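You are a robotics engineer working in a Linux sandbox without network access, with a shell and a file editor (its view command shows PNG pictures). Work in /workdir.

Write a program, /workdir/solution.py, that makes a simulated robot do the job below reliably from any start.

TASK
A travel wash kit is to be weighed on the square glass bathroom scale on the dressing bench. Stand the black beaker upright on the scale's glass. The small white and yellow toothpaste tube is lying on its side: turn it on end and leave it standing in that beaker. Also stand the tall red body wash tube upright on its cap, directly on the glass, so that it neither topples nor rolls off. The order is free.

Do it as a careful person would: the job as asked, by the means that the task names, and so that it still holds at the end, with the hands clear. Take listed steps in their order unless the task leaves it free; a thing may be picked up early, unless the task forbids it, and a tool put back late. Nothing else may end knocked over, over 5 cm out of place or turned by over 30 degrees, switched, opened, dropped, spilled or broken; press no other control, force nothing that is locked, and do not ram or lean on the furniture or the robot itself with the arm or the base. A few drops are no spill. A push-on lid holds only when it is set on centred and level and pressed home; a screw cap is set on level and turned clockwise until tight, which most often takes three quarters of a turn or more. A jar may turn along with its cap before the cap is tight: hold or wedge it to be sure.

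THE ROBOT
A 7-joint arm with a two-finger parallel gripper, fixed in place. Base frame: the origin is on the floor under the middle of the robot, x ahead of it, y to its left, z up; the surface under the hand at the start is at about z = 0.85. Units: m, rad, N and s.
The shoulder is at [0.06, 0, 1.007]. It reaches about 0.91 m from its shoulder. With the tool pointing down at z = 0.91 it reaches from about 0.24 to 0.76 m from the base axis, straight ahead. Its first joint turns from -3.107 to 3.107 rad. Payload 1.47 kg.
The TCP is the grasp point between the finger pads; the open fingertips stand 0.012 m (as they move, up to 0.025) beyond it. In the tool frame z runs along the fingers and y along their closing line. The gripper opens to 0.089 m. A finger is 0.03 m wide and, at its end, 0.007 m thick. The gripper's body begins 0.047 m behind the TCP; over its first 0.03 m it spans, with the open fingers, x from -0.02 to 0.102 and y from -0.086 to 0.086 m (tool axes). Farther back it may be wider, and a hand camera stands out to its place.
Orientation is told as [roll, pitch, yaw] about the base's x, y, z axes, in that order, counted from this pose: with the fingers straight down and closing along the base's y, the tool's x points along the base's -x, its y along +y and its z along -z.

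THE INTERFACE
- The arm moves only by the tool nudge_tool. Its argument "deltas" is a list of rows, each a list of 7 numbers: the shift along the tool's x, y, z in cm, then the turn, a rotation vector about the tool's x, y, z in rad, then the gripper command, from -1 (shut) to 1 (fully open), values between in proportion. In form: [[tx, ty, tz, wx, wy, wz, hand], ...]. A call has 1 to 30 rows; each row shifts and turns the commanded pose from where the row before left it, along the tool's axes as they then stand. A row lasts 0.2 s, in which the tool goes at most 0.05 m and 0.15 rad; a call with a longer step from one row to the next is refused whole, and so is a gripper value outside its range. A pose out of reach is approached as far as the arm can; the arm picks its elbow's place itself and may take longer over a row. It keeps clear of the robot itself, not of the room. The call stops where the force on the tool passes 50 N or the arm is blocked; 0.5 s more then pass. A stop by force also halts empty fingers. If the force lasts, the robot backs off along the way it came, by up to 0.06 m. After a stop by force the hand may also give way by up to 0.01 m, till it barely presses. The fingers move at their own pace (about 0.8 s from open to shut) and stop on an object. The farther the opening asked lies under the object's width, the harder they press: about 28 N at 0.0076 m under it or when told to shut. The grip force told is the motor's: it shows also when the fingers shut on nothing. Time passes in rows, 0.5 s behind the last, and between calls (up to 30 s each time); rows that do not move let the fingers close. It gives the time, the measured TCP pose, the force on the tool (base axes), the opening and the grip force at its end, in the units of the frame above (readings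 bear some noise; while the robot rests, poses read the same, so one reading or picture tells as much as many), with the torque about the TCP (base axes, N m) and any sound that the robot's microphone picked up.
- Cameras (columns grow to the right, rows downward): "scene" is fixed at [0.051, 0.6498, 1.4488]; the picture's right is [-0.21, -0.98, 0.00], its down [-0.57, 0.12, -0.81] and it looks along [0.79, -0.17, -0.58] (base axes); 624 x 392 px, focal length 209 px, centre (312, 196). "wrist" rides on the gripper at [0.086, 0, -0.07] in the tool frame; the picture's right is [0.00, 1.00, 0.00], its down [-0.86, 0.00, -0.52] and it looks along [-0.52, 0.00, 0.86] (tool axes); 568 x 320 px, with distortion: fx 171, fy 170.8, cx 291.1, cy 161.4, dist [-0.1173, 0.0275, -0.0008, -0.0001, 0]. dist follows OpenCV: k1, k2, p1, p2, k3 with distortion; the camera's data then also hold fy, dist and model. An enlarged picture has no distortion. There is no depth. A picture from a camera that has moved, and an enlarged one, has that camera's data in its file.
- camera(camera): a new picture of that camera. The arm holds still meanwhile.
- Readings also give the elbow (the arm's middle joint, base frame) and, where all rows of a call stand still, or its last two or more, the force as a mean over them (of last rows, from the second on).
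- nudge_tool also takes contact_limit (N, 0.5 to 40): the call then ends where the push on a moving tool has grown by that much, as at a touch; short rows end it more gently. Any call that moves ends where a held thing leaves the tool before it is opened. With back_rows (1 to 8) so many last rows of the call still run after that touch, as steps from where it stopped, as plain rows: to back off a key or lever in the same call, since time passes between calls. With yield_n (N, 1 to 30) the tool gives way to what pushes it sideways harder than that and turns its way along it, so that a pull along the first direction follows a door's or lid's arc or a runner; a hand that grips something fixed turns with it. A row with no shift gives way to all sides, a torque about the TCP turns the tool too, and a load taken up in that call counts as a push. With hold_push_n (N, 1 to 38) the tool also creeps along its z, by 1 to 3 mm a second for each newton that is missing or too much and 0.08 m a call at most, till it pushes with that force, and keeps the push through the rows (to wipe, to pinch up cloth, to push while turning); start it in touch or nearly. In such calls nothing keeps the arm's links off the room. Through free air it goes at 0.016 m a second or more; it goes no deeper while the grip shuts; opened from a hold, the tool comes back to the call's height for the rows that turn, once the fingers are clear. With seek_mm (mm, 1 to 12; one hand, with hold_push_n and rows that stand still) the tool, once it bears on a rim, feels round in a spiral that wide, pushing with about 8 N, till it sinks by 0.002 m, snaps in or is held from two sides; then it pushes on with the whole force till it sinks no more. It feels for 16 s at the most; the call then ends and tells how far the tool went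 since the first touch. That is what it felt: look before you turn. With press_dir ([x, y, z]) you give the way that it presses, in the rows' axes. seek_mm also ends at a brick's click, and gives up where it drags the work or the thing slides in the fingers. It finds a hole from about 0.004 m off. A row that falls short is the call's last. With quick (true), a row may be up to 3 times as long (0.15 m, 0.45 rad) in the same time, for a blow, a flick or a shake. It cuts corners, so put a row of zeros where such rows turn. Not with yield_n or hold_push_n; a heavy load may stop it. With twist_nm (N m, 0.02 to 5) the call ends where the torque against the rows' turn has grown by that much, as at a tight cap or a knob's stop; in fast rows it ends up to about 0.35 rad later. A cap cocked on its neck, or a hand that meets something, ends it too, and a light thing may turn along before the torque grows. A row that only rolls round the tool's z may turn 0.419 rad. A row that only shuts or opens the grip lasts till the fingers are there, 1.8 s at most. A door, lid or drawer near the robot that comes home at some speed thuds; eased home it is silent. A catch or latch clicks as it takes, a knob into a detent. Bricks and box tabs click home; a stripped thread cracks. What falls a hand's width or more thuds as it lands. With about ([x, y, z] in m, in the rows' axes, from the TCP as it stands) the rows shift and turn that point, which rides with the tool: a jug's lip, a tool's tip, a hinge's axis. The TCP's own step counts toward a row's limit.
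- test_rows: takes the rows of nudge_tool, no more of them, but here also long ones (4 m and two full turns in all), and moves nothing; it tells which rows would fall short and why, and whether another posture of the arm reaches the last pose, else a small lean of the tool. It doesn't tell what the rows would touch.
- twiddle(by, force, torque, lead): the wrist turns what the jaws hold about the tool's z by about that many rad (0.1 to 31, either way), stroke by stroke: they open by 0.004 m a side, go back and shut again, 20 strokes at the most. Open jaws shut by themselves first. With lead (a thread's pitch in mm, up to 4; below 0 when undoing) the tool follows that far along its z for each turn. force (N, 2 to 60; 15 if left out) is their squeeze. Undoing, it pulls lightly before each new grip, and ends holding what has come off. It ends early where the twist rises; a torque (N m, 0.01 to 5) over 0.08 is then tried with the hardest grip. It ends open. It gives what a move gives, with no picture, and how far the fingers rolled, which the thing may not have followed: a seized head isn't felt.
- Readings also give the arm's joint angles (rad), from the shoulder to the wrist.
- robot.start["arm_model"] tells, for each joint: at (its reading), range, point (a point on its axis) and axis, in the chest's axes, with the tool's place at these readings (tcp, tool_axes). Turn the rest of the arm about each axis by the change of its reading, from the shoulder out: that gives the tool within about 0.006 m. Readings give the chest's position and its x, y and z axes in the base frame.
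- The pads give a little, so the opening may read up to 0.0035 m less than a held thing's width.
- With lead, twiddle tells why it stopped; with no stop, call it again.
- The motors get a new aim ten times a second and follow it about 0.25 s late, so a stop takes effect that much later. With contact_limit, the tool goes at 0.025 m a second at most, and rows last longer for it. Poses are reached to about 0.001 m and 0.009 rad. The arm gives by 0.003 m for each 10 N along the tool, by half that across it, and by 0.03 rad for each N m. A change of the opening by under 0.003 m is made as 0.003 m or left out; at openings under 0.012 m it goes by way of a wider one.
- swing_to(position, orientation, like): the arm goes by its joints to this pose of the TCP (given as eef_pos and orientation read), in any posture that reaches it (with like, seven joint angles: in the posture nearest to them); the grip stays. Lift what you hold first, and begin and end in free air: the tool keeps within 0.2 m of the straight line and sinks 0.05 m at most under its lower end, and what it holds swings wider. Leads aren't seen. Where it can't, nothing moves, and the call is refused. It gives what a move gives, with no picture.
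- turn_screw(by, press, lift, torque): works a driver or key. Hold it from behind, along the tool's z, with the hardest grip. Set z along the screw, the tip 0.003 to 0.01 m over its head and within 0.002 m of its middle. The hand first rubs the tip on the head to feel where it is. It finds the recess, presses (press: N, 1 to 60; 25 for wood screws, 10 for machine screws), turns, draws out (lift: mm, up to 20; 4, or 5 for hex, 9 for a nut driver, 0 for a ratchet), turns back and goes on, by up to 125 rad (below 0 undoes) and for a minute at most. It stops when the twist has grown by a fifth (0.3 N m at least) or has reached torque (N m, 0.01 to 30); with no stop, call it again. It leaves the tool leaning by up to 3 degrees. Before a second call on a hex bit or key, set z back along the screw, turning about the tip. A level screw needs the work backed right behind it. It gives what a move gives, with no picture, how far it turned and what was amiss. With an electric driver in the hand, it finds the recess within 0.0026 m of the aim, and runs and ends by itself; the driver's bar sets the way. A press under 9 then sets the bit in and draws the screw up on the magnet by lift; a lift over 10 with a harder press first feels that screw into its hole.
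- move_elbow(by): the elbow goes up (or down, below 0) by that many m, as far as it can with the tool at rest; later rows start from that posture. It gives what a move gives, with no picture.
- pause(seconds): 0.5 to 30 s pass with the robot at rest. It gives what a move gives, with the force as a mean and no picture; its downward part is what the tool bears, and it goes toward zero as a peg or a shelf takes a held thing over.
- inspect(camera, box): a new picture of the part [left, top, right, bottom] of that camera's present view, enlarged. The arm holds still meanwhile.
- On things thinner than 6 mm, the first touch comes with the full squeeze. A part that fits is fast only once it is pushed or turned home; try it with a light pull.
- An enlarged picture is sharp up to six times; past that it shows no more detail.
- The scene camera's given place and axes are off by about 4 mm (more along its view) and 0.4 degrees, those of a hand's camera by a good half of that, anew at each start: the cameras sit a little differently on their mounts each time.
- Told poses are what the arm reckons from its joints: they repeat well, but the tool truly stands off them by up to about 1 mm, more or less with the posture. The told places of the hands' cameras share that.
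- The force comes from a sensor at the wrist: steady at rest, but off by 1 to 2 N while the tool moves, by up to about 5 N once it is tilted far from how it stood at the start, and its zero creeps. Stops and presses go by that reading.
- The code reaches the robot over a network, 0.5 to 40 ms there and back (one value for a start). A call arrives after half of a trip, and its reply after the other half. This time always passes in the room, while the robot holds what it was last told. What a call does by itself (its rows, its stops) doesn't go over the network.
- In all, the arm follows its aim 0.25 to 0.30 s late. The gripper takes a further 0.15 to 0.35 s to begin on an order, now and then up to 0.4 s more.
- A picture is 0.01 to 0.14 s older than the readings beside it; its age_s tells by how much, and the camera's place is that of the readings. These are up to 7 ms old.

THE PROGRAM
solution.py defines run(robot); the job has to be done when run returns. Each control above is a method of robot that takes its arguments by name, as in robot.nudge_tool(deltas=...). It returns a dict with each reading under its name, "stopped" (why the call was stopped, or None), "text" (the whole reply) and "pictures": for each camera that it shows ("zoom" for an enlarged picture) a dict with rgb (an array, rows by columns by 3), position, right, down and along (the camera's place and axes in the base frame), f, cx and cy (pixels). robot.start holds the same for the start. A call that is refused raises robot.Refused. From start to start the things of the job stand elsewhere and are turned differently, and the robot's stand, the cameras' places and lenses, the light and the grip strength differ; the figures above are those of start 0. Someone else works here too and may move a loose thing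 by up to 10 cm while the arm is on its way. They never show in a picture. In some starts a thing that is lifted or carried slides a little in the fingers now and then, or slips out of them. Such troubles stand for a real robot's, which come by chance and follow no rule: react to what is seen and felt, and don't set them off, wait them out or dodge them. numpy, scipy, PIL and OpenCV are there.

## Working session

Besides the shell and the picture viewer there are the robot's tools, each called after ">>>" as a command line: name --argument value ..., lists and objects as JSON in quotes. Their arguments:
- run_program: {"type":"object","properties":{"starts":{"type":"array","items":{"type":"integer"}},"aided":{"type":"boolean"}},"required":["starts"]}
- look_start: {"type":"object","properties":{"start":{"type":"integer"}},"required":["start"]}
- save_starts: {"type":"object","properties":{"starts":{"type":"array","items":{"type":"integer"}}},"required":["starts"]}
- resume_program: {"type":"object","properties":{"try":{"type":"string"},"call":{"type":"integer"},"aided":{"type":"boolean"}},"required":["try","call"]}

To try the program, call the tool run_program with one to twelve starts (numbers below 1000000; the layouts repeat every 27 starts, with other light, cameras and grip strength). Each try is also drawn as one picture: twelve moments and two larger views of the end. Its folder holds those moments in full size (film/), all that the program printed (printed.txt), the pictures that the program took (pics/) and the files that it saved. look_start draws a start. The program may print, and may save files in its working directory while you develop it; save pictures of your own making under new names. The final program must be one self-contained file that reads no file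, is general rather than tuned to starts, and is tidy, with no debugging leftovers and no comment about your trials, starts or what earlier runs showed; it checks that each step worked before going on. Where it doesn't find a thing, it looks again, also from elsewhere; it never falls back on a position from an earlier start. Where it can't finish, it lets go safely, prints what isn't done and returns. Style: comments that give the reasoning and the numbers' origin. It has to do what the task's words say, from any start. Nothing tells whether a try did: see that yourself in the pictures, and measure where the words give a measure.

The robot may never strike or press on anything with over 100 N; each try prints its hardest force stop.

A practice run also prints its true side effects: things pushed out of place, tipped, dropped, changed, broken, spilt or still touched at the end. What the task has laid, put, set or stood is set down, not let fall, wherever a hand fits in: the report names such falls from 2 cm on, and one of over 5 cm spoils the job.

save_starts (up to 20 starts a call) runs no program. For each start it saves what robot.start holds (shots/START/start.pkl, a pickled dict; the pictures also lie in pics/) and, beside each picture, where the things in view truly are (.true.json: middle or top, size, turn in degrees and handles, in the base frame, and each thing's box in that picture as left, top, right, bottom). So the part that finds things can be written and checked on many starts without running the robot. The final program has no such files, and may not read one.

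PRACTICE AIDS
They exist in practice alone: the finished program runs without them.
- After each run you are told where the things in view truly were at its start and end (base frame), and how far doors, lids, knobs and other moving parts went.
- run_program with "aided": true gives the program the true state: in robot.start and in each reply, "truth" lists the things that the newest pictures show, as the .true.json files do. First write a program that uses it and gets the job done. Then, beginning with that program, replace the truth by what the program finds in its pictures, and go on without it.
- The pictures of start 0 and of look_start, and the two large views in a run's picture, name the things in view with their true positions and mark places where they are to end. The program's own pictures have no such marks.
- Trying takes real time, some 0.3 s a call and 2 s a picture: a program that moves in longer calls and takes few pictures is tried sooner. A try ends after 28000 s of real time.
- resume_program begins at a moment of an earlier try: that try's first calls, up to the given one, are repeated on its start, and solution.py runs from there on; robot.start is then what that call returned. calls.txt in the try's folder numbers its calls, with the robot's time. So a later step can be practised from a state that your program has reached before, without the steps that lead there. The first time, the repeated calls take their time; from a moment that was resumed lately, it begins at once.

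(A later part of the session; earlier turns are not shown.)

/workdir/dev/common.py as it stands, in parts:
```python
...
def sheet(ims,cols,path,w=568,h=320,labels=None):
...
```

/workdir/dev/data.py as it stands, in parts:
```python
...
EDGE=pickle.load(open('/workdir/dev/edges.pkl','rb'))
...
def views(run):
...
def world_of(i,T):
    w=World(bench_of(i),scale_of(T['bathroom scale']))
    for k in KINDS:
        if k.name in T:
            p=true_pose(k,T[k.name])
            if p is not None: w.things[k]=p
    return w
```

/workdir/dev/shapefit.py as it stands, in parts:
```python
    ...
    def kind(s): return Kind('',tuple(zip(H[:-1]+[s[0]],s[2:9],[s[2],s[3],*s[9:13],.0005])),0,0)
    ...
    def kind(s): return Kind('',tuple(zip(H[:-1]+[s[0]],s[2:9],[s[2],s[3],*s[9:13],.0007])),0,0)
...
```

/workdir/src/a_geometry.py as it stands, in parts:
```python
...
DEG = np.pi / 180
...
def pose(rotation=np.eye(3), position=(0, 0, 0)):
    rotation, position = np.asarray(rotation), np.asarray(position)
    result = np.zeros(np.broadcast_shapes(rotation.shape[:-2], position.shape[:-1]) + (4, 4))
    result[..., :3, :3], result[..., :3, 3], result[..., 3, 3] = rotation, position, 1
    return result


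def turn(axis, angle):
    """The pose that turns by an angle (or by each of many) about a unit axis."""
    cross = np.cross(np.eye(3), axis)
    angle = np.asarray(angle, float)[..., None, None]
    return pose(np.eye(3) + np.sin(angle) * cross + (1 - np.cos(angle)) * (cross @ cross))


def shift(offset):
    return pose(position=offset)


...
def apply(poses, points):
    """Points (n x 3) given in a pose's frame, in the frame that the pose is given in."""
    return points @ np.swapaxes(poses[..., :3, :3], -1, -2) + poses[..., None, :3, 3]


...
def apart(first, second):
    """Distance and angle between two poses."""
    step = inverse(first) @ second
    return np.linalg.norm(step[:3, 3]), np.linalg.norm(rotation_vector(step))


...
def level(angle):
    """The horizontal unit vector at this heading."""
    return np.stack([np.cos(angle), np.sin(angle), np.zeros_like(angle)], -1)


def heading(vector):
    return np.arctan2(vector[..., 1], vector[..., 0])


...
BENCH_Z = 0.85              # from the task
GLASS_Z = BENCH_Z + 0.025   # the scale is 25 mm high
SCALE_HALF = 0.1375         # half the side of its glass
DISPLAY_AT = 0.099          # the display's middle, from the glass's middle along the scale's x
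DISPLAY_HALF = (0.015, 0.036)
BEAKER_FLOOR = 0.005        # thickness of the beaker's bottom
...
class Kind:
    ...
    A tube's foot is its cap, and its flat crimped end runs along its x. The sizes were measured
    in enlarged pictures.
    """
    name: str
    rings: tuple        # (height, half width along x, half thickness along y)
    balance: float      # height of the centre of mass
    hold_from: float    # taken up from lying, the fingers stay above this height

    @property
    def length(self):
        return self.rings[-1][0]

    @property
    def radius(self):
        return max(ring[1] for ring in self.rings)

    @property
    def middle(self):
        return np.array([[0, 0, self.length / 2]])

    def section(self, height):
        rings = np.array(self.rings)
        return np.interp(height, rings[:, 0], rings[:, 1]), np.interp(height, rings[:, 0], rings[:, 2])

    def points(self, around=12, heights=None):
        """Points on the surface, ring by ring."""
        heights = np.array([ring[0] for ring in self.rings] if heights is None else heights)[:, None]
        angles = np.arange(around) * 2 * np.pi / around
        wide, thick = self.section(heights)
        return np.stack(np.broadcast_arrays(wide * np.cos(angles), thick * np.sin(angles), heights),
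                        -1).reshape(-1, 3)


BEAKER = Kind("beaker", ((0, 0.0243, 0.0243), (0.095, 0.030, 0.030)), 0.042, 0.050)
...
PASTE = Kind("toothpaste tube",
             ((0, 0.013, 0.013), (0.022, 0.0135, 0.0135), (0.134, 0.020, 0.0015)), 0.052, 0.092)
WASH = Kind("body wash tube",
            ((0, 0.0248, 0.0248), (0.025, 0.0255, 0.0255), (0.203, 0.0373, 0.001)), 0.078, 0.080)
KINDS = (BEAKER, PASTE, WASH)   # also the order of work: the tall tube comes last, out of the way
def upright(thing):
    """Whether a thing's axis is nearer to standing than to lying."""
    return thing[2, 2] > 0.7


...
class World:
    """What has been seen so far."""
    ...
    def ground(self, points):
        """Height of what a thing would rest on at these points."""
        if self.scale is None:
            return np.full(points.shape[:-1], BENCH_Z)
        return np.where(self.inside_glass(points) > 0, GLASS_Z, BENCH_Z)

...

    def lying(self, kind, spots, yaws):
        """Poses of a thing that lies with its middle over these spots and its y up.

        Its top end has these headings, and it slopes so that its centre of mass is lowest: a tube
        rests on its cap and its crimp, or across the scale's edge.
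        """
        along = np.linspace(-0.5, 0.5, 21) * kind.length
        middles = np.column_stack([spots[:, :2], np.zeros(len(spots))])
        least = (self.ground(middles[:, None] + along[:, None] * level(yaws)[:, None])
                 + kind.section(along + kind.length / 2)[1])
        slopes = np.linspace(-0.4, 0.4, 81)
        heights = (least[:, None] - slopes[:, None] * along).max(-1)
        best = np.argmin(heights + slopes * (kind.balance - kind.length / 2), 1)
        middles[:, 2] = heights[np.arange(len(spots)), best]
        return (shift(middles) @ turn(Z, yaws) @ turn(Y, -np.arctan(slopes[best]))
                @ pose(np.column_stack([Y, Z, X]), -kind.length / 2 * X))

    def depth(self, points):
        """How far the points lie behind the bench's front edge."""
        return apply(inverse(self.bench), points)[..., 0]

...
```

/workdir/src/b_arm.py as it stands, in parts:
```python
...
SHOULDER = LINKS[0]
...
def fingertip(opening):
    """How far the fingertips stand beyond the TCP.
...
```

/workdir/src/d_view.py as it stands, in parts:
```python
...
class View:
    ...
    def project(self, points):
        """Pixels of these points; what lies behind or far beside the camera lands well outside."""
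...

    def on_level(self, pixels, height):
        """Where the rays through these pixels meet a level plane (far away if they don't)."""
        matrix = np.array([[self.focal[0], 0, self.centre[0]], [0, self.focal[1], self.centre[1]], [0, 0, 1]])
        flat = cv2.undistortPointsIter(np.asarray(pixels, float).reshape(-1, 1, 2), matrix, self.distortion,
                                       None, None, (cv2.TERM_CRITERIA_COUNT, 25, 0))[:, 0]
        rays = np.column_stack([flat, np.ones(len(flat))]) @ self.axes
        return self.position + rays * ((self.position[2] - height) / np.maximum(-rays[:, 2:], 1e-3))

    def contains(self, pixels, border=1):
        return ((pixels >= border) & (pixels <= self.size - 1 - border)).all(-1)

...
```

```bash
cd /workdir && python - <<'E'
p='src/a_geometry.py';s=open(p).read()
a=s.index('    def lying(self');b=s.index('    def depth(self')
s=s[:a]+'''    def lying(self, kind, spots, yaws):
        """Poses of a thing that lies with its centre of mass over these spots and its y up.

        Its top end has these headings, and it slopes so that the centre of mass is lowest: a tube
        rests on its cap and its crimp, or across the scale's edge.
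        """
        along = np.linspace(0, kind.length, 21) - kind.balance
        centres = np.column_stack([spots[:, :2], np.zeros(len(spots))])
        least = (self.ground(centres[:, None] + along[:, None] * level(yaws)[:, None])
                 + kind.section(along + kind.balance)[1])
        slopes = np.linspace(-0.4, 0.4, 81)
        heights = np.stack([(least - slope * along).max(1) for slope in slopes], 1)
        centres[:, 2] = heights.min(1)
        return (shift(centres) @ turn(Z, yaws) @ turn(Y, -np.arctan(slopes[heights.argmin(1)]))
                @ pose(np.column_stack([Y, Z, X]), -kind.balance * X))

'''+s[b:]
s=s.replace("(0.134, 0.020, 0.0015)), 0.052, 0.092)","(0.134, 0.020, 0.0015)), 0.045, 0.092)")
s=s.replace('''    def points(self, around=12''','''    @property
    def centre(self):
        return np.array([[0, 0, self.balance]])

    def points(self, around=12''').replace('''    def section(self, height):
        rings = np.array(self.rings)
        return np.interp(height, rings[:, 0], rings[:, 1]), np.interp(height, rings[:, 0], rings[:, 2])

    @property
    def centre(self):
        return np.array([[0, 0, self.balance]])
''','''    @property
    def centre(self):
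        return np.array([[0, 0, self.balance]])

    def section(self, height):
        rings = np.array(self.rings)
        return np.interp(height, rings[:, 0], rings[:, 1]), np.interp(height, rings[:, 0], rings[:, 2])
''')
open(p,'w').write(s)

p='src/d_view.py';s=open(p).read()
a=s.index('    def on_level(');b=s.index('    def contains(')
s=s[:a]+s[b:]
open(p,'w').write(s)
E
cat > src/e_vision.py <<'E'
def ramp(values, zero, one):
    return np.clip((values - zero) / (one - zero), 0, 1)


def hand_parts(opening):
    """Corners of convex blocks, in the tool's frame, that cover what the camera sees of the hand."""
    def slab(x, inner, outer, z):
        return [[a, b, z] for a in (-x, x) for b in (inner, outer)]

    tip, side = fingertip(opening), opening / 2 - 0.001
    finger = (slab(0.016, side, side + 0.010, tip + 0.001) + slab(0.016, side, side + 0.019, tip - 0.04),
              slab(0.018, side, side + 0.031, tip - 0.04) + slab(0.019, side, side + 0.040, tip - 0.07),
              slab(0.019, side, side + 0.040, tip - 0.07) + slab(0.025, 0.005, 0.085, -0.09))
    body = slab(0.037, -0.045, 0.045, -0.047) + slab(0.06, -0.06, 0.06, -0.09)
    return [np.array(part) * (1, y, 1) for part in finger for y in (-1, 1)] + [np.array(body)]


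def outline(pixels, count):
    """Evenly spaced points round the convex hull of some pixels; the last repeats the first."""
    hull = cv2.convexHull(pixels.astype(np.float32))[:, 0] @ (1, 1j)
    hull = np.append(hull, hull[0])
    along = np.append(0, np.cumsum(np.abs(np.diff(hull))))
    return np.interp(np.linspace(0, along[-1], count + 1), along, hull)


@dataclass
class Looks:
    """How a thing appears, by points in its own frame."""
    outlines: list  # (points, weight): an edge runs round each set's hull in the picture
    marks: dict     # colour: points that show in it; the first colour is the most telling
    swing: float    # how far its outline moves for a turn of 1 rad about the vertical, standing


def inner(kind, low, high):
    """Points inside a thing between two heights: from any side they show the thing itself."""
    return kind.points(6, np.linspace(low, high, 6)) * (0.65, 0.65, 1)


def edges_of(kind, top_weight, heights=None):
    return [(kind.points(20, heights), 72), (kind.points(20, [kind.length]), top_weight)]


def square(half, count):
    steps = np.linspace(-half, half, count)
    return np.array([[x, y, 0] for x in steps for y in steps])


LOOKS = {
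    BEAKER: Looks(edges_of(BEAKER, 60), {"black": inner(BEAKER, 0.03, 0.095)}, np.inf),
    # The yellow band runs from 0.022 to about 0.052 m above the cap.
    PASTE: Looks(edges_of(PASTE, 16),
                 {"yellow": inner(PASTE, 0.028, 0.048), "white": inner(PASTE, 0.068, 0.128)}, 0.015),
    WASH: Looks(edges_of(WASH, 30), {"red": inner(WASH, 0.015, 0.195)}, 0.025)}
# Of the toothpaste in the beaker, only the end that stands out above the rim.
PASTE_END = Looks(edges_of(PASTE, 50, [0.095, PASTE.length]), {"white": inner(PASTE, 0.10, 0.13)}, 0.015)
GLASS = Looks([(square(SCALE_HALF, 7), 120)], {"glass": square(SCALE_HALF - 0.015, 7)}, 0.12)


@dataclass
class Fit:
    pose: np.ndarray
    edges: float    # the share of the visible outline that lies on edges of the picture
    colour: float   # how well the marks show their colours, from 0 to 1
    seen: float     # the share of the outline that is in view

    @property
    def score(self):
        return self.edges + 0.6 * self.colour


class Sight:
    """A picture turned into maps of colours and of edges, against which poses can be scored.

    Colours are taken as logarithms of channel ratios, less those of the bench (the tint). That
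    removes exposure, shade and colour cast: the bench then reads 0 within about 0.02.
    """

    def __init__(self, view, tint=(0, 0), load=None):
        self.view = view
        self.free = np.ones(view.rgb.shape[:2], np.uint8)
        for part in hand_parts(view.opening) + ([] if load is None else [load]):
            # Midpoints too, since the lens bends straight edges.
            pixels = view.project(apply(view.tool, ((part + part[:, None]) / 2).reshape(-1, 3)))
            cv2.fillConvexPoly(self.free, cv2.convexHull(pixels.astype(np.int32)), 0)
        smooth = cv2.GaussianBlur(view.rgb.astype(np.float32), (0, 0), 0.9)
        logs = np.log(smooth + 10)      # the 10 keeps the grain in black parts small
        bright = logs.mean(2)
        bright -= np.percentile(bright[self.free > 0] if self.free.any() else bright, 75)
        redness = logs[..., 0] - logs[..., 1] - tint[0]
        yellowness = logs[..., 1] - logs[..., 2] - tint[1]
        # Typical readings (bright, redness, yellowness): the beaker's mouth (-2.1, 0, -0.15) and
        # wall (-1.3, 0, -0.1); the toothpaste (0.2, -0.05, -0.13) and its band (-0.3, 0.14, 0.8);
        # the body wash (-0.8, 0.2 where glossy to 0.9, -0.07); the glass (0, -0.07, -0.04).
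        self.maps = {
            "bright": bright, "redness": redness, "yellowness": yellowness,
            "black": ramp(bright, -0.6, -1.4) * ramp(np.abs(redness + 0.03), 0.2, 0.12),
            "yellow": ramp(yellowness, 0.12, 0.4) * ramp(np.abs(redness - 0.1), 0.25, 0.15),
            "white": (ramp(yellowness, -0.04, -0.09) * ramp(bright, -1.3, -0.8)
                      * ramp(np.abs(redness + 0.05), 0.15, 0.08)),
            "red": ramp(redness, 0.04, 0.3) * ramp(yellowness, 0.2, 0.08),
            "glass": ramp(np.abs(redness + 0.075), 0.055, 0.03) * ramp(bright, -1.5, -1.0)}
        # Thin edges, each with its direction as a doubled angle: blurred, the edges of an outline
        # add up and those of print and grain cancel. A change of hue counts three times as much
        # as one of brightness, which shadows also cause, but less where it is too dark to tell.
        layers = np.dstack([bright, redness, yellowness]).astype(np.float32)
        slopes = (cv2.Sobel(layers, -1, 1, 0) + 1j * cv2.Sobel(layers, -1, 0, 1)) / 8
        slopes[..., 1:] *= 3 * ramp(smooth.max(2), 10, 70)[..., None]
        slope = np.take_along_axis(slopes, np.abs(slopes).argmax(2)[..., None], 2)[..., 0]
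        thin = cv2.Canny((5e3 * slope.real).astype(np.int16), (5e3 * slope.imag).astype(np.int16),
                         60, 60, L2gradient=True) > 0
        edges = thin * self.free * ramp(np.abs(slope), 0.012, 0.045) * np.exp(2j * np.angle(slope))
        self.edges = np.dstack([edges.real, edges.imag]).astype(np.float32)

    def pick(self, pixels):
        """Indices into the maps, and which of the pixels are in view and not behind the hand."""
        index = tuple(np.moveaxis(np.clip(np.rint(pixels), 0, self.view.size - 1).astype(int), -1, 0)[::-1])
        return index, self.view.contains(pixels, 2) & (self.free[index] > 0)

    def read(self, name, points):
        """A map's values at these points (0 where hidden), and which of them are in view."""
        index, seen = self.pick(self.view.project(points))
        return self.maps[name][index] * seen, seen

    def colour_match(self, looks, poses):
        match = np.ones(len(poses))
        for name, points in looks.marks.items():
            values, seen = self.read(name, apply(poses, points))
            match *= values.sum(1) / np.maximum(seen.sum(1), 0.4 * len(points))
        return match ** (1 / len(looks.marks))

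    def edge_match(self, looks, poses, slack):
        """The share of each outline that lies within a slack (m) of an edge, and the share seen."""
        depth = np.median((poses[:, :3, 3] - self.view.position) @ self.view.axes[2])
        blur = float(np.clip(slack * self.view.focal[0] / max(depth, 0.1), 1.2, 12))
        edges = cv2.GaussianBlur(self.edges, (0, 0), blur) * blur * np.sqrt(2 * np.pi)
        loops = [np.array([outline(pixels, count) for pixels in self.view.project(apply(poses, points))])
                 for points, count in looks.outlines]
        middles = np.hstack([(loop[:, 1:] + loop[:, :-1]) / 2 for loop in loops])
        across = -np.exp(2j * np.angle(np.hstack([np.diff(loop) for loop in loops])))
        found = cv2.remap(edges, middles.real.astype(np.float32), middles.imag.astype(np.float32),
                          cv2.INTER_LINEAR)
        match = np.tanh(1.5 * np.maximum(found[..., 0] * across.real + found[..., 1] * across.imag, 0))
        seen = self.pick(np.stack([middles.real, middles.imag], -1))[1]
        return (match * seen).mean(1) / np.maximum(seen.mean(1), 0.4), seen.mean(1)

    def fit(self, looks, place, guesses, units, spread, cost=None):
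        """The best pose that place() makes of values near the guesses.

        Each round keeps the best values and scatters new ones round them, by a spread (m, times
        the units) that shrinks to half a millimetre; the slack of the edges shrinks with it.
        """
        random = np.random.default_rng(0)
        values = np.array(guesses, float)
        for step in np.geomspace(spread, 0.0005, 9):
            parents = values[random.integers(len(values), size=180)]
            values = np.vstack([values, parents + step * units * random.standard_normal(parents.shape)])
            poses = place(values)
            edges, seen = self.edge_match(looks, poses, max(0.6 * step, 0.001))
            colour = self.colour_match(looks, poses)
            order = np.argsort((0 if cost is None else cost(values)) - edges - 0.6 * colour)
            values = values[order[:20]]
        return Fit(poses[order[0]], edges[order[0]], colour[order[0]], seen[order[0]])


# --------------------------------------------------------------------------------------------
# Finding things
# --------------------------------------------------------------------------------------------

def find_bench(sight):
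    """The bench's frame, from the long straight step up in brightness at its front edge."""
    def contrast(angles, distances):
        frames = turn(Z, angles) @ shift(distances[:, None] * X + BENCH_Z * Z)
        line = np.linspace(-0.7, 0.7, 57)[:, None] * Y
        (near, near_seen), (far, far_seen) = (
            sight.read("bright", apply(frames, line + depth * X)) for depth in (-0.007, 0.007))
        return frames, (np.clip(far - near, -0.5, 0.5) * (near_seen & far_seen & (far > -0.7))).sum(1)

    angles, distances = np.meshgrid(np.arange(-90, 150, 1.0) * DEG, np.arange(0.15, 0.55, 0.005))
    frames, steps = contrast(angles.ravel(), distances.ravel())
    # A step of 0.5 over 0.35 m of the line at the least.
    return frames[steps.argmax()] if steps.max() > 7 else None


def working_space(world, step):
    """Spots on the free front part of the bench, as far as the arm could reach."""
    depth, left = np.meshgrid(np.arange(-0.01, 0.37, step), np.arange(-0.95, 0.95, step))
    spots = apply(world.bench, np.column_stack([depth.ravel(), left.ravel(), 0 * left.ravel()]))
    return spots[np.linalg.norm(spots[:, :2] - SHOULDER[:2], axis=1) < 0.95]


def bench_tint(sight, world):
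    spots = working_space(world, 0.02)
    spots = spots[(world.depth(spots) > 0.02) & (world.depth(spots) < 0.27)]
    bright, seen = sight.read("bright", spots)
    return [np.median(sight.read(name, spots[seen & (bright > -0.7)])[0]) for name in ("redness", "yellowness")]


def with_yaws(spots, yaws):
    return np.column_stack([np.repeat(spots[:, :2], len(yaws), 0), np.tile(yaws, len(spots))])


def glass_poses(values):
    return shift(values * (1, 1, 0) + GLASS_Z * Z) @ turn(Z, values[:, 2])


def fit_scale(sight, guesses, spread):
    """The glass near these guesses (x, y, yaw), turned so that its x runs to the dark display."""
    fit = sight.fit(GLASS, glass_poses, guesses, np.array([1, 1, 1 / GLASS.swing]), spread)
    turned = fit.pose @ turn(Z, np.arange(4) * np.pi / 2)
    display = square(0.8, 3) * (*DISPLAY_HALF, 0)
    at, beside = (sight.read("bright", apply(turned, display + x * X))[0].mean(1)
                  for x in (DISPLAY_AT, DISPLAY_AT - 0.04))
    return replace(fit, pose=turned[np.argmin(at - beside - 0.2 * (np.arange(4) == 0))])


def find_scale(sight, world):
    guesses = with_yaws(working_space(world, 0.015), np.arange(0, 90, 10) * DEG)
    match = sight.colour_match(GLASS, glass_poses(guesses))
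    return fit_scale(sight, guesses[np.argsort(-match)[:150]], 0.012)


def fit_resting(sight, world, kind, standing, guesses, spread):
    """A standing or a lying thing near these guesses (x and y of its centre of mass, yaw)."""
    def place(values):
        if standing:
            return world.standing(values, values[:, 2])
        return world.lying(kind, values, values[:, 2])

    swing = LOOKS[kind].swing if standing else 0.4 * kind.length
    return sight.fit(LOOKS[kind], place, guesses, np.array([1, 1, 1 / swing]), spread)


def values_of(kind, thing):
    return np.array([[*apply(thing, kind.centre)[0, :2], heading(thing[:3, 0 if upright(thing) else 2])]])


def candidates(sight, world, kind):
    """Where a wide picture may show a thing, the likeliest first."""
    looks, spots, found = LOOKS[kind], working_space(world, 0.007), []
    colour = next(iter(looks.marks))
    for standing in (True, False):
        spots[:, 2] = world.ground(spots) + (kind.balance if standing else kind.section(kind.balance)[1])
        likely = spots[sight.read(colour, spots)[0] > 0.3]
        if not len(likely):
            continue
        if standing:
            guesses = with_yaws(likely, np.arange(0, 180, 180 if kind is BEAKER else 22.5) * DEG)
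            poses = world.standing(guesses, guesses[:, 2])
        else:
            guesses = with_yaws(likely, np.arange(0, 360, 15) * DEG)
            poses = world.lying(kind, guesses, guesses[:, 2])
        match = sight.colour_match(looks, poses)
        # The brown floor and the robot's black stand lie beyond the bench's edge in the picture.
        rays = apply(poses, looks.marks[colour]) - sight.view.position
        behind = sight.view.position + rays * (BENCH_Z - sight.view.position[2]) / rays[..., 2:]
        match *= 1 - 0.6 * (world.depth(behind) < -0.01).mean(1)
        for _ in range(3):
            best = match.argmax()
            if match[best] < 0.25:
                break
            near = np.flatnonzero(np.linalg.norm((guesses - guesses[best])[:, :2], axis=1) < 0.04)
            found.append(fit_resting(sight, world, kind, standing,
                                     guesses[near[np.argsort(-match[near])[:150]]], 0.006))
            match[near] = 0
    return sorted(found, key=lambda fit: -fit.score)


def fit_paste_in(sight, beaker):
    """The toothpaste's end above a beaker's mouth; leaning, it stands up to 0.025 m off the axis."""
    def place(values):
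        return beaker @ shift(values * (1, 1, 0) + BEAKER_FLOOR * Z) @ turn(Z, values[:, 2])

    guesses = with_yaws(square(0.02, 7), np.arange(0, 180, 15) * DEG)
    return sight.fit(PASTE_END, place, guesses, np.array([1, 1, 1 / PASTE_END.swing]), 0.003,
                     lambda values: 100 * np.maximum(np.hypot(*values.T[:2]) - 0.025, 0))


def fit_held(sight, kind, held):
    """A thing in the fingers: it can only have slid along the pads and turned between them."""
    pad = fingertip(sight.view.opening) * Z

    def place(values):
        return sight.view.tool @ shift(values[:, :3] + pad) @ turn(Y, values[:, 3]) @ shift(-pad) @ held

    # Across the pads, only the camera's own error of place is allowed for.
    units = np.array([1, 0.25, 1, 12])
    return sight.fit(LOOKS[kind], place, np.zeros((1, 4)), units, 0.007,
                     lambda values: 5 * np.linalg.norm(values / units, axis=1))


E
cd dev && cat > ev1.py <<'E'
from data import *
import time
def draw(im,v,looks,p,col):
    for pts,c in looks.outlines:
        for z in outline(v.project(apply(p,pts)),40): cv2.circle(im,(int(z.real*16),int(z.imag*16)),10,col,-1,16,4)
def err(k,p,t):
    d=(apply(p,k.middle)-apply(t,k.middle))[0]*1000
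    if upright(p)!=upright(t): a=999
    elif upright(t): a=0 if k is BEAKER else (heading(p[:3,0])-heading(t[:3,0])+np.pi/2)%np.pi/DEG-90
    else: a=(heading(p[:3,2])-heading(t[:3,2])+np.pi)%(2*np.pi)/DEG-180
    return np.linalg.norm(d[:2]),a
if __name__=='__main__':
  ims=[]
  for r in sys.argv[1:]:
    i=int(r);n=0
    for v in views('start'+r):
        if v.tag!='survey':continue
        n+=1
        if n>5:break
        t0=time.time();w0=world_of(i,v.truth) if 'bathroom scale' in v.truth else None
        s=Sight(v);b=find_bench(s);w=World(b)
        if b is None: print(i,v.i,'no bench');continue
        s=Sight(v,bench_tint(s,w));f=find_scale(s,w);w.scale=f.pose
        out='%d %3d bench %4.0f %3.0f | scale e%.2f c%.2f s%.2f %3.0fmm %4.0f'%(i,v.i,1000*(b[:2,3]@b[:2,0]-EDGE[i%27]),(heading(b[:3,0])-heading(w0.bench[:3,0]))/DEG,f.edges,f.colour,f.seen,1000*apart(f.pose,w0.scale)[0],apart(f.pose,w0.scale)[1]/DEG)
        im=v.rgb.copy();draw(im,v,GLASS,f.pose,(0,255,255));w.scale=w0.scale
        for k in KINDS:
            c=candidates(s,w,k);out+=' | '+k.name[:4]
            for j,f in enumerate(c[:2]):
                out+=' [%.2f %.2f %3.0f %3.0f]'%(f.edges,f.colour,*(err(k,f.pose,w0.things[k]) if k in w0.things else (-1,-1)))
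                if j==0: draw(im,v,LOOKS[k],f.pose,(0,255,0))
        print(out,'%.1fs'%(time.time()-t0));ims.append(im)
  sheet(ims[:15],3,'/workdir/v/a.png')
E
python ev1.py 28 31 37 51
```

```text
28   4 bench  -11   1 | scale e0.81 c1.00 s0.70   3mm    0 | beak [0.79 0.76   5   0] [0.79 0.76   5   0] | toot [0.72 0.83   6   1] [0.15 0.45  31 999] | body [0.28 0.22 813 999] [0.24 0.11 758  51] 2.0s
28  10 bench    4   0 | scale e0.89 c1.00 s1.00   2mm    0 | beak [0.80 0.84   4   0] [0.49 0.76   1 999] | toot [0.69 0.87   6   0] [0.56 0.57 1142 999] | body [0.82 0.81   2  -0] [0.63 0.91 144 999] 2.8s
28  16 bench    4   0 | scale e0.91 c1.00 s0.78   5mm    0 | beak [0.78 0.84   6   0] [0.78 0.84   6   0] | toot [0.60 0.88   9  -3] [0.57 0.26 1156 999] | body [0.76 1.00   3  -1] [0.30 0.95 315 -34] 2.8s
28  39 bench    4   0 | scale e0.89 c0.96 s1.00   2mm    0 | beak [0.83 0.89   3   0] [0.60 0.95 252 999] | toot [0.70 0.87   6   0] [0.55 0.55 1142 999] | body [0.81 0.81   3  -0] [0.79 0.73  83 999] 3.0s
28  58 bench    4   0 | scale e0.89 c0.96 s1.00   3mm    0 | beak [0.85 0.88   4   0] [0.59 0.96 252 999] | toot [0.69 0.57   5  -2] [0.53 0.61 1065 999] | body [0.82 0.80   1  -1] [0.76 0.75  86 999] 2.9s
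31   4 bench  -15   1 | scale e0.76 c1.00 s0.62   1mm   90 | beak [0.76 0.81   4   0] [0.77 0.79   3   0] | toot [0.72 0.98   4  -1] [0.36 0.00  32 999] | body 1.6s
31  10 bench  -10   1 | scale e0.89 c1.00 s1.00   2mm    0 | beak [0.79 0.81   2   0] [0.79 0.81   2   0] | toot [0.77 0.88   3   0] [0.48 0.59 1202 999] | body [0.81 0.87   1  -3] [0.60 0.77  18 -11] 2.8s
31  16 bench   -5   0 | scale e0.89 c1.00 s0.80   2mm    0 | beak [0.83 0.81   2   0] [0.83 0.81   2   0] | toot [0.63 0.53   6  -1] [0.48 0.40 1199 999] | body [0.21 1.00 424 -10] [0.19 1.00 487 999] 2.8s
31  39 bench    0   0 | scale e0.84 c0.97 s1.00   2mm    1 | beak [0.86 1.00   2   0] [0.45 0.91  15 999] | toot [0.74 0.86   3  -1] [0.54 0.48 1182 999] | body [0.84 0.84   1  -2] [0.82 0.81   3  -5] 2.8s
31  66 bench    0   0 | scale e0.85 c0.98 s1.00   2mm    1 | beak [0.86 1.00   3   0] [0.86 1.00   2   0] | toot [0.70 0.91   1  -0] [0.53 0.51 970 999] | body [0.84 0.83   1  -3] [0.80 0.79   6  -2] 2.8s
37   3 bench   65 -90 | scale e0.59 c0.93 s0.65 462mm   89 | beak [0.83 0.71   4   0] [0.82 0.71   4   0] | toot [0.69 0.92   2  -1] [0.15 0.32  41 999] | body [0.43 0.14 896 999] 1.8s
37   7 bench  -20   3 | scale e0.90 c1.00 s1.00   2mm    0 | beak [0.84 0.80   3   0] [0.84 0.80   3   0] | toot [0.75 0.86   2  -1] [0.66 0.31 1319  -9] | body [0.82 0.89   4   4] [0.67 0.89 149 999] 3.0s
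37  13 bench   10   0 | scale e0.90 c1.00 s0.82   3mm    1 | beak [0.84 0.89   2   0] [0.84 0.89   2   0] | toot [0.64 0.51   2  -2] [0.72 0.36 1330 165] | body [0.83 0.84   1   0] [0.39 0.55 117 -17] 2.9s
37  36 bench   10   0 | scale e0.86 c0.93 s1.00   1mm    0 | beak [0.86 0.98   2   0] [0.46 0.87  17 999] | toot [0.70 0.83   2  -0] [0.44 0.57 1265 999] | body [0.83 0.90   2   4] [0.68 0.87 125 999] 2.8s
37  62 bench   10   0 | scale e0.84 c0.93 s1.00   1mm    0 | beak [0.87 1.00   1   0] [0.46 0.87  12 999] | toot [0.76 0.98   3  -1] [0.54 0.53 1049 -128] | body [0.84 0.88   3   5] [0.69 0.88 127 999] 2.8s
51   3 bench    7   0 | scale e0.89 c1.00 s1.00   5mm    0 | beak [0.73 0.76   8   0] [0.73 0.77   8   0] | toot [0.68 0.96   6   1] [0.52 0.47 934 999] | body [0.46 0.72 484 999] [0.50 0.53 406 999] 2.9s
51   9 bench   17   0 | scale e0.83 c1.00 s0.79   5mm    0 | beak [0.79 0.83   6   0] [0.79 0.83   6   0] | toot [0.55 0.28 940 999] [0.46 0.20 991 122] | body [0.80 1.00   6   3] [0.38 0.74 444 999] 2.5s
51  15 bench   12   0 | scale e0.37 c0.41 s0.53 270mm   74 | beak [0.52 0.42 1259 999] [0.52 0.42 1259 999] | toot [0.46 0.54 994 131] [0.46 0.54 995 131] | body [0.56 0.94  78 999] [0.56 0.94  78 999] 2.6s
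51  37 bench   12   0 | scale e0.88 c0.97 s1.00   6mm    0 | beak [0.75 0.81   5   0] [0.57 0.71  12 999] | toot [0.69 0.94   7   1] [0.59 0.25 972 -58] | body [0.45 0.72 481 999] [0.49 0.54 405 999] 2.8s
51  63 bench   17  -1 | scale e0.87 c0.95 s1.00   6mm    0 | beak [0.73 0.83   5   0] [0.58 0.75  12 999] | toot [0.68 0.97   7   0] [0.53 0.30 1008 999] | body [0.44 0.74 484 999] [0.50 0.54 404 999] 2.7s
```

```bash
cd /workdir/dev && python ev1.py 51 37 >/dev/null
```

```text
(no output)
```

View /workdir/v/a.png

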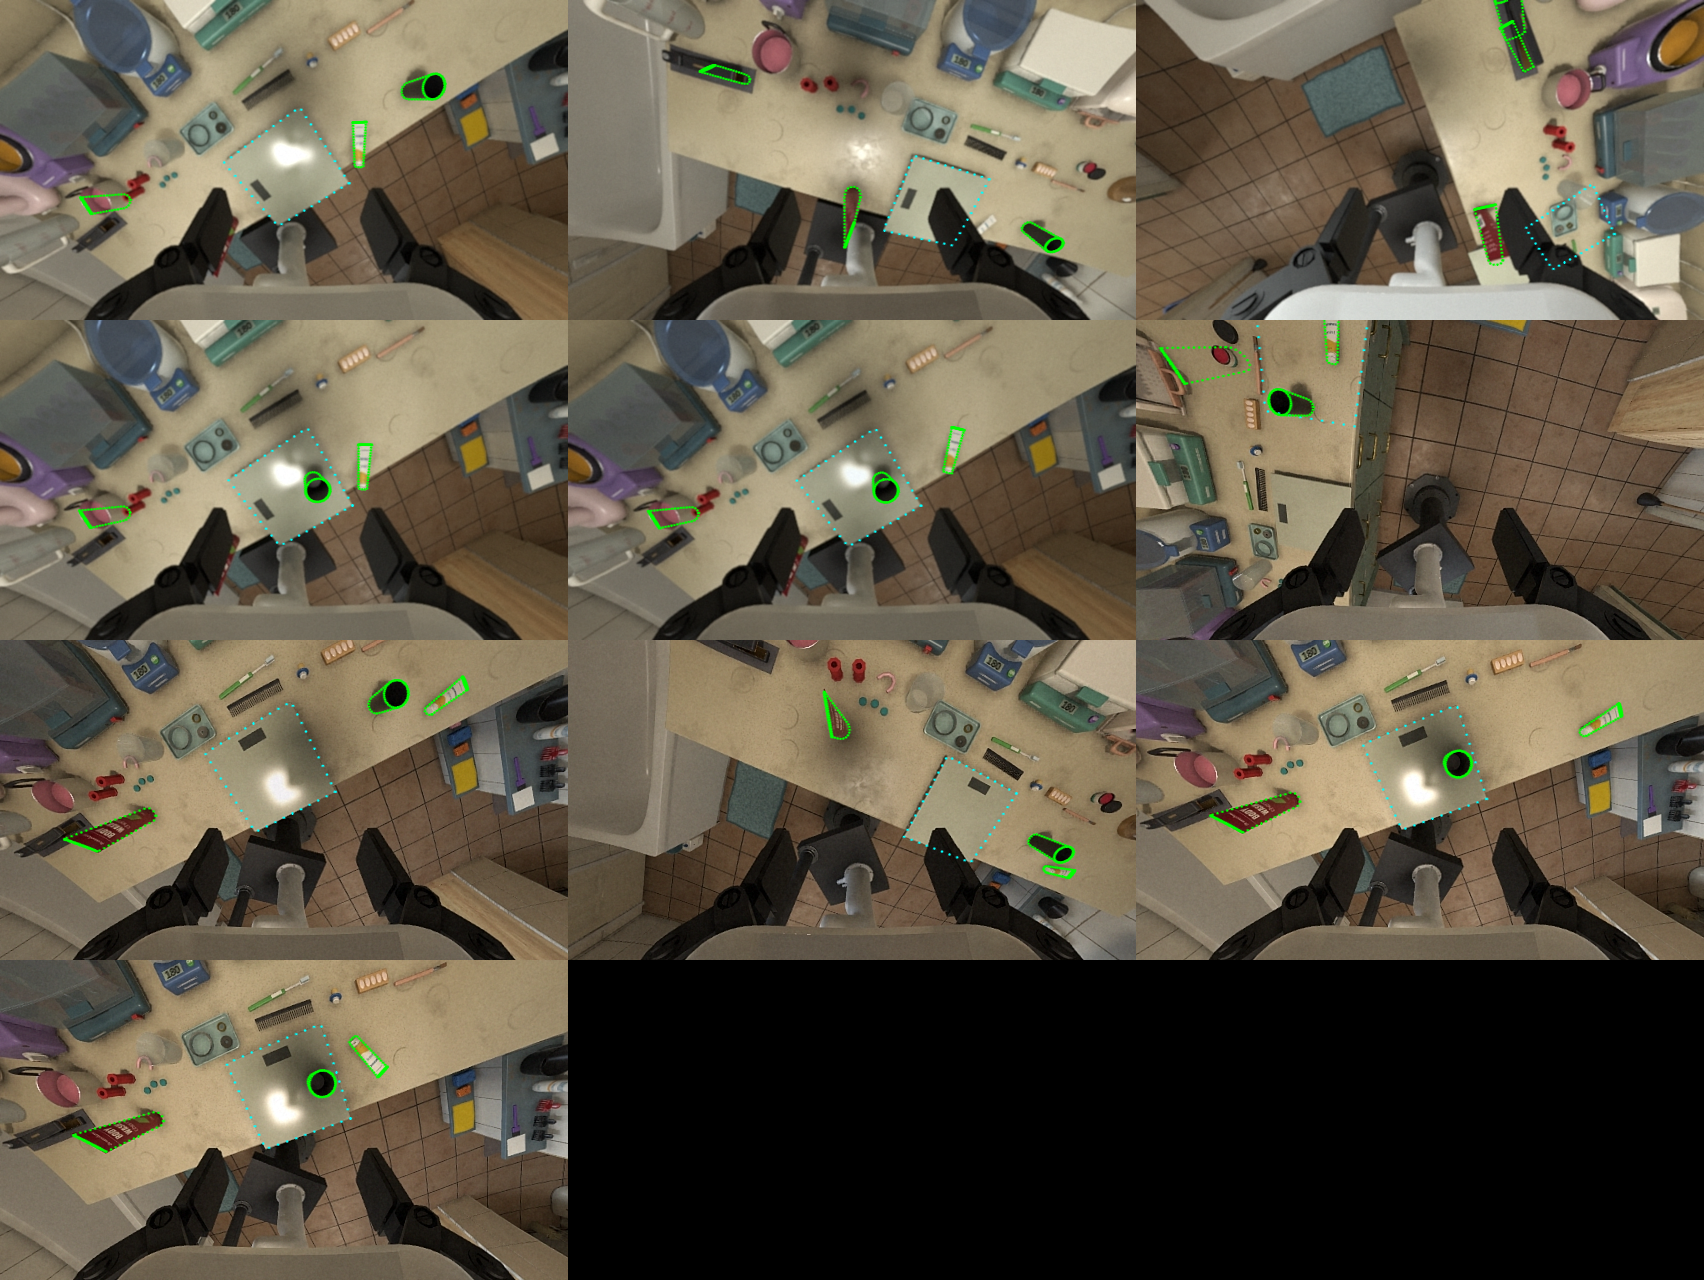

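```bash
cd /workdir && python - <<'E'
p='src/e_vision.py';s=open(p).read()
a=s.index('def find_bench(');b=s.index('def working_space(')
s=s[:a]+'''def bench_tint(sight):
    """The commonest hue of what is bright within the arm's reach: that is the bench's."""
    spots = square(0.8, 60) + BENCH_Z * Z
    bright, seen = sight.read("bright", spots)
    spots = spots[seen & (bright > -0.4)]
    hues = np.column_stack([sight.read(name, spots)[0] for name in ("redness", "yellowness")])
    alike = np.linalg.norm(hues - hues[:, None], axis=2) < 0.025
    return hues[alike[alike.sum(1).argmax()]].mean(0)


def find_bench(sight):
    """The bench's frame, from the long straight line where its colour begins; or None."""
    def best_of(angles, distances):
        angles, distances = (grid.ravel() for grid in np.meshgrid(angles, distances))
        frames = turn(Z, angles) @ shift(distances[:, None] * X + BENCH_Z * Z)
        line, length = np.arange(-0.7, 0.7, 0.025)[:, None] * Y, 0
        for offset in (0.004, 0.012, 0.04):
            (near, near_seen), (far, far_seen) = (
                sight.read("bench", apply(frames, line + depth * X)) for depth in (-offset, offset))
            length += ((far - near) * (near_seen & far_seen)).sum(1) * 0.025 / 3
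        best = length.argmax()
        return angles[best], distances[best], frames[best], length[best]

    angle, distance, _, _ = best_of(np.arange(-120, 150, 2) * DEG, np.arange(0.15, 0.55, 0.01))
    steps = np.linspace(-1, 1, 21)
    _, _, frame, length = best_of(angle + 3 * DEG * steps, distance + 0.02 * steps)
    return frame if length > 0.35 else None     # longer than a side of the scale


'''+s[b:]
a=s.index('def bench_tint(sight, world)');b=s.index('def with_yaws(')
s=s[:a]+s[b:]
s=s.replace('''            "black": ramp''','''            "bench": ramp(np.hypot(redness, 0.6 * yellowness), 0.055, 0.03) * ramp(bright, -1.2, -0.8),
            "black": ramp''')
s=s.replace('''    def __init__(self, view, tint=(0, 0), load=None):''','''    def __init__(self, view, tint, load=None):''')
open(p,'w').write(s)
E
cd dev && sed -i 's/s=Sight(v);b=find_bench(s);w=World(b)/s=Sight(v,bench_tint(Sight(v,(0,0))));b=find_bench(s);w=World(b)/; s/s=Sight(v,bench_tint(s,w));f=find/f=find/' ev1.py && cat > ev2.py <<'E'
from ev1 import *
K={k.name:k for k in KINDS}
rng=np.random.default_rng(1)
ims=[];lab=[]
want=sys.argv[1].split(',')
for r in sys.argv[2:]:
    i=int(r);tint=None;seen=set()
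    for v in views('start'+r):
        if v.tag=='survey':
            t=bench_tint(Sight(v,(0,0)));b=find_bench(Sight(v,t))
            if 'bench' in want and v.i<70: print(i,v.i,t,None if b is None else (round(1000*(b[:2,3]@b[:2,0]-EDGE[i%27])),round(heading(b[:3,0])/DEG,1)))
            if tint is None and b is not None: tint=t
            continue
        if not v.zoom or tint is None or 'bathroom scale' not in v.truth: continue
        tag,name=v.tag.split(' ',1);k=K[name]
        if tag not in want: continue
        key=(tag,name,tuple(np.round(v.position,1)))
        if key in seen: continue
        seen.add(key)
        w=world_of(i,v.truth);s=Sight(v,tint)
        if k not in w.things or tag=='held': continue
        t=w.things[k]
        if k is PASTE and upright(t): continue
        g=values_of(k,t)+rng.standard_normal(3)*(.005,.005,.08)
        f=fit_resting(s,w,k,upright(t),g,.007)
        l='%d %d %s %s e%.2f c%.2f s%.2f %.0fmm %.0f'%(i,v.i,tag[:7],name[:4],f.edges,f.colour,f.seen,*err(k,f.pose,t));print(l)
        im=v.rgb.copy();draw(im,v,LOOKS[k],f.pose,(0,255,0));ims.append(im);lab.append(l)
if ims: sheet(ims[:28],4,'/workdir/v/a.png',480,270,lab)
E
python ev2.py bench,track,between 28 31 37 51 | paste - - 
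```

```text
28 4 [0.187 0.231] None	28 10 [0.072 0.196] (0, np.float64(45.7))
28 16 [0.07  0.193] (0, np.float64(44.2))	28 23 track beak e0.91 c0.92 s1.00 3mm 0
28 26 between beak e0.82 c0.98 s0.76 3mm 0	28 39 [0.075 0.2  ] (0, np.float64(45.7))
28 47 track toot e0.83 c0.87 s1.00 3mm 0	28 50 between toot e0.83 c0.88 s1.00 2mm 1
28 58 [0.076 0.203] (-4, np.float64(46.0))	28 65 track toot e0.86 c0.89 s0.74 1mm -0
28 68 between toot e0.85 c0.91 s0.72 1mm -1	28 81 track toot e0.86 c0.90 s0.75 2mm -1
28 116 between toot e0.85 c0.91 s0.74 1mm -1	31 4 [0.12  0.125] None
31 10 [0.072 0.215] (-10, np.float64(45.7))	31 16 [0.071 0.215] (-8, np.float64(44.6))
31 23 track beak e0.86 c0.84 s1.00 1mm 0	31 26 between beak e0.70 c0.85 s0.68 2mm 0
31 39 [0.07  0.213] (-6, np.float64(45.1))	31 47 track toot e0.79 c0.91 s1.00 2mm 0
31 50 between toot e0.76 c0.86 s1.00 2mm 0	31 66 [0.071 0.213] (-8, np.float64(45.7))
31 74 track toot e0.83 c0.85 s1.00 1mm 0	31 77 between toot e0.75 c0.95 s1.00 5mm 0
31 84 track beak e0.87 c0.85 s0.76 1mm 0	31 100 track body e0.68 c0.57 s1.00 1mm 1
31 103 between body e0.69 c0.65 s0.63 5mm 0	37 3 [0.206 0.229] None
37 7 [0.123 0.255] (10, np.float64(44.8))	37 13 [0.123 0.257] (8, np.float64(45.4))
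37 20 track beak e0.85 c0.99 s1.00 2mm 0	37 23 between beak e0.67 c0.93 s0.70 1mm 0
37 36 [0.123 0.253] (8, np.float64(45.1))	37 44 track toot e0.75 c0.94 s1.00 4mm -1
37 47 between toot e0.70 c1.00 s0.86 14mm -0	37 62 [0.123 0.255] (8, np.float64(44.9))
37 69 track toot e0.84 c0.79 s1.00 1mm -0	37 72 between toot e0.80 c0.72 s1.00 2mm -0
37 80 track beak e0.79 c0.91 s0.75 3mm 0	37 97 track body e0.65 c0.54 s1.00 6mm -1
37 100 between body e0.61 c0.60 s0.71 9mm -1	51 3 [0.072 0.206] (12, np.float64(-0.3))
51 9 [0.071 0.204] (12, np.float64(-0.3))	51 15 [0.076 0.208] (6, np.float64(-0.6))
51 21 track beak e0.84 c1.00 s1.00 6mm 0	51 24 between beak e0.71 c0.95 s0.64 4mm 0
51 37 [0.073 0.207] (8, np.float64(0.3))	51 45 track toot e0.85 c0.46 s1.00 6mm -1
51 48 between toot e0.26 c0.00 s0.23 30mm 2	51 54 track toot e0.80 c0.56 s1.00 5mm 1
51 57 between toot e0.87 c0.40 s1.00 5mm 1	51 63 [0.073 0.208] (10, np.float64(0.0))
51 87 track toot e0.76 c0.69 s1.00 5mm -0	51 90 between toot e0.71 c0.42 s1.00 5mm -0
51 110 track toot e0.79 c0.82 s1.00 6mm -0	51 113 between toot e0.79 c0.94 s1.00 9mm 0
51 121 track beak e0.81 c0.89 s0.73 7mm 0	51 138 track body e0.66 c0.75 s1.00 8mm 0
51 141 between body e0.64 c0.85 s0.69 8mm 4	
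```

```bash
cd /workdir/dev && python ev2.py track,between 37 51 >/dev/null
```

```text
(no output)
```

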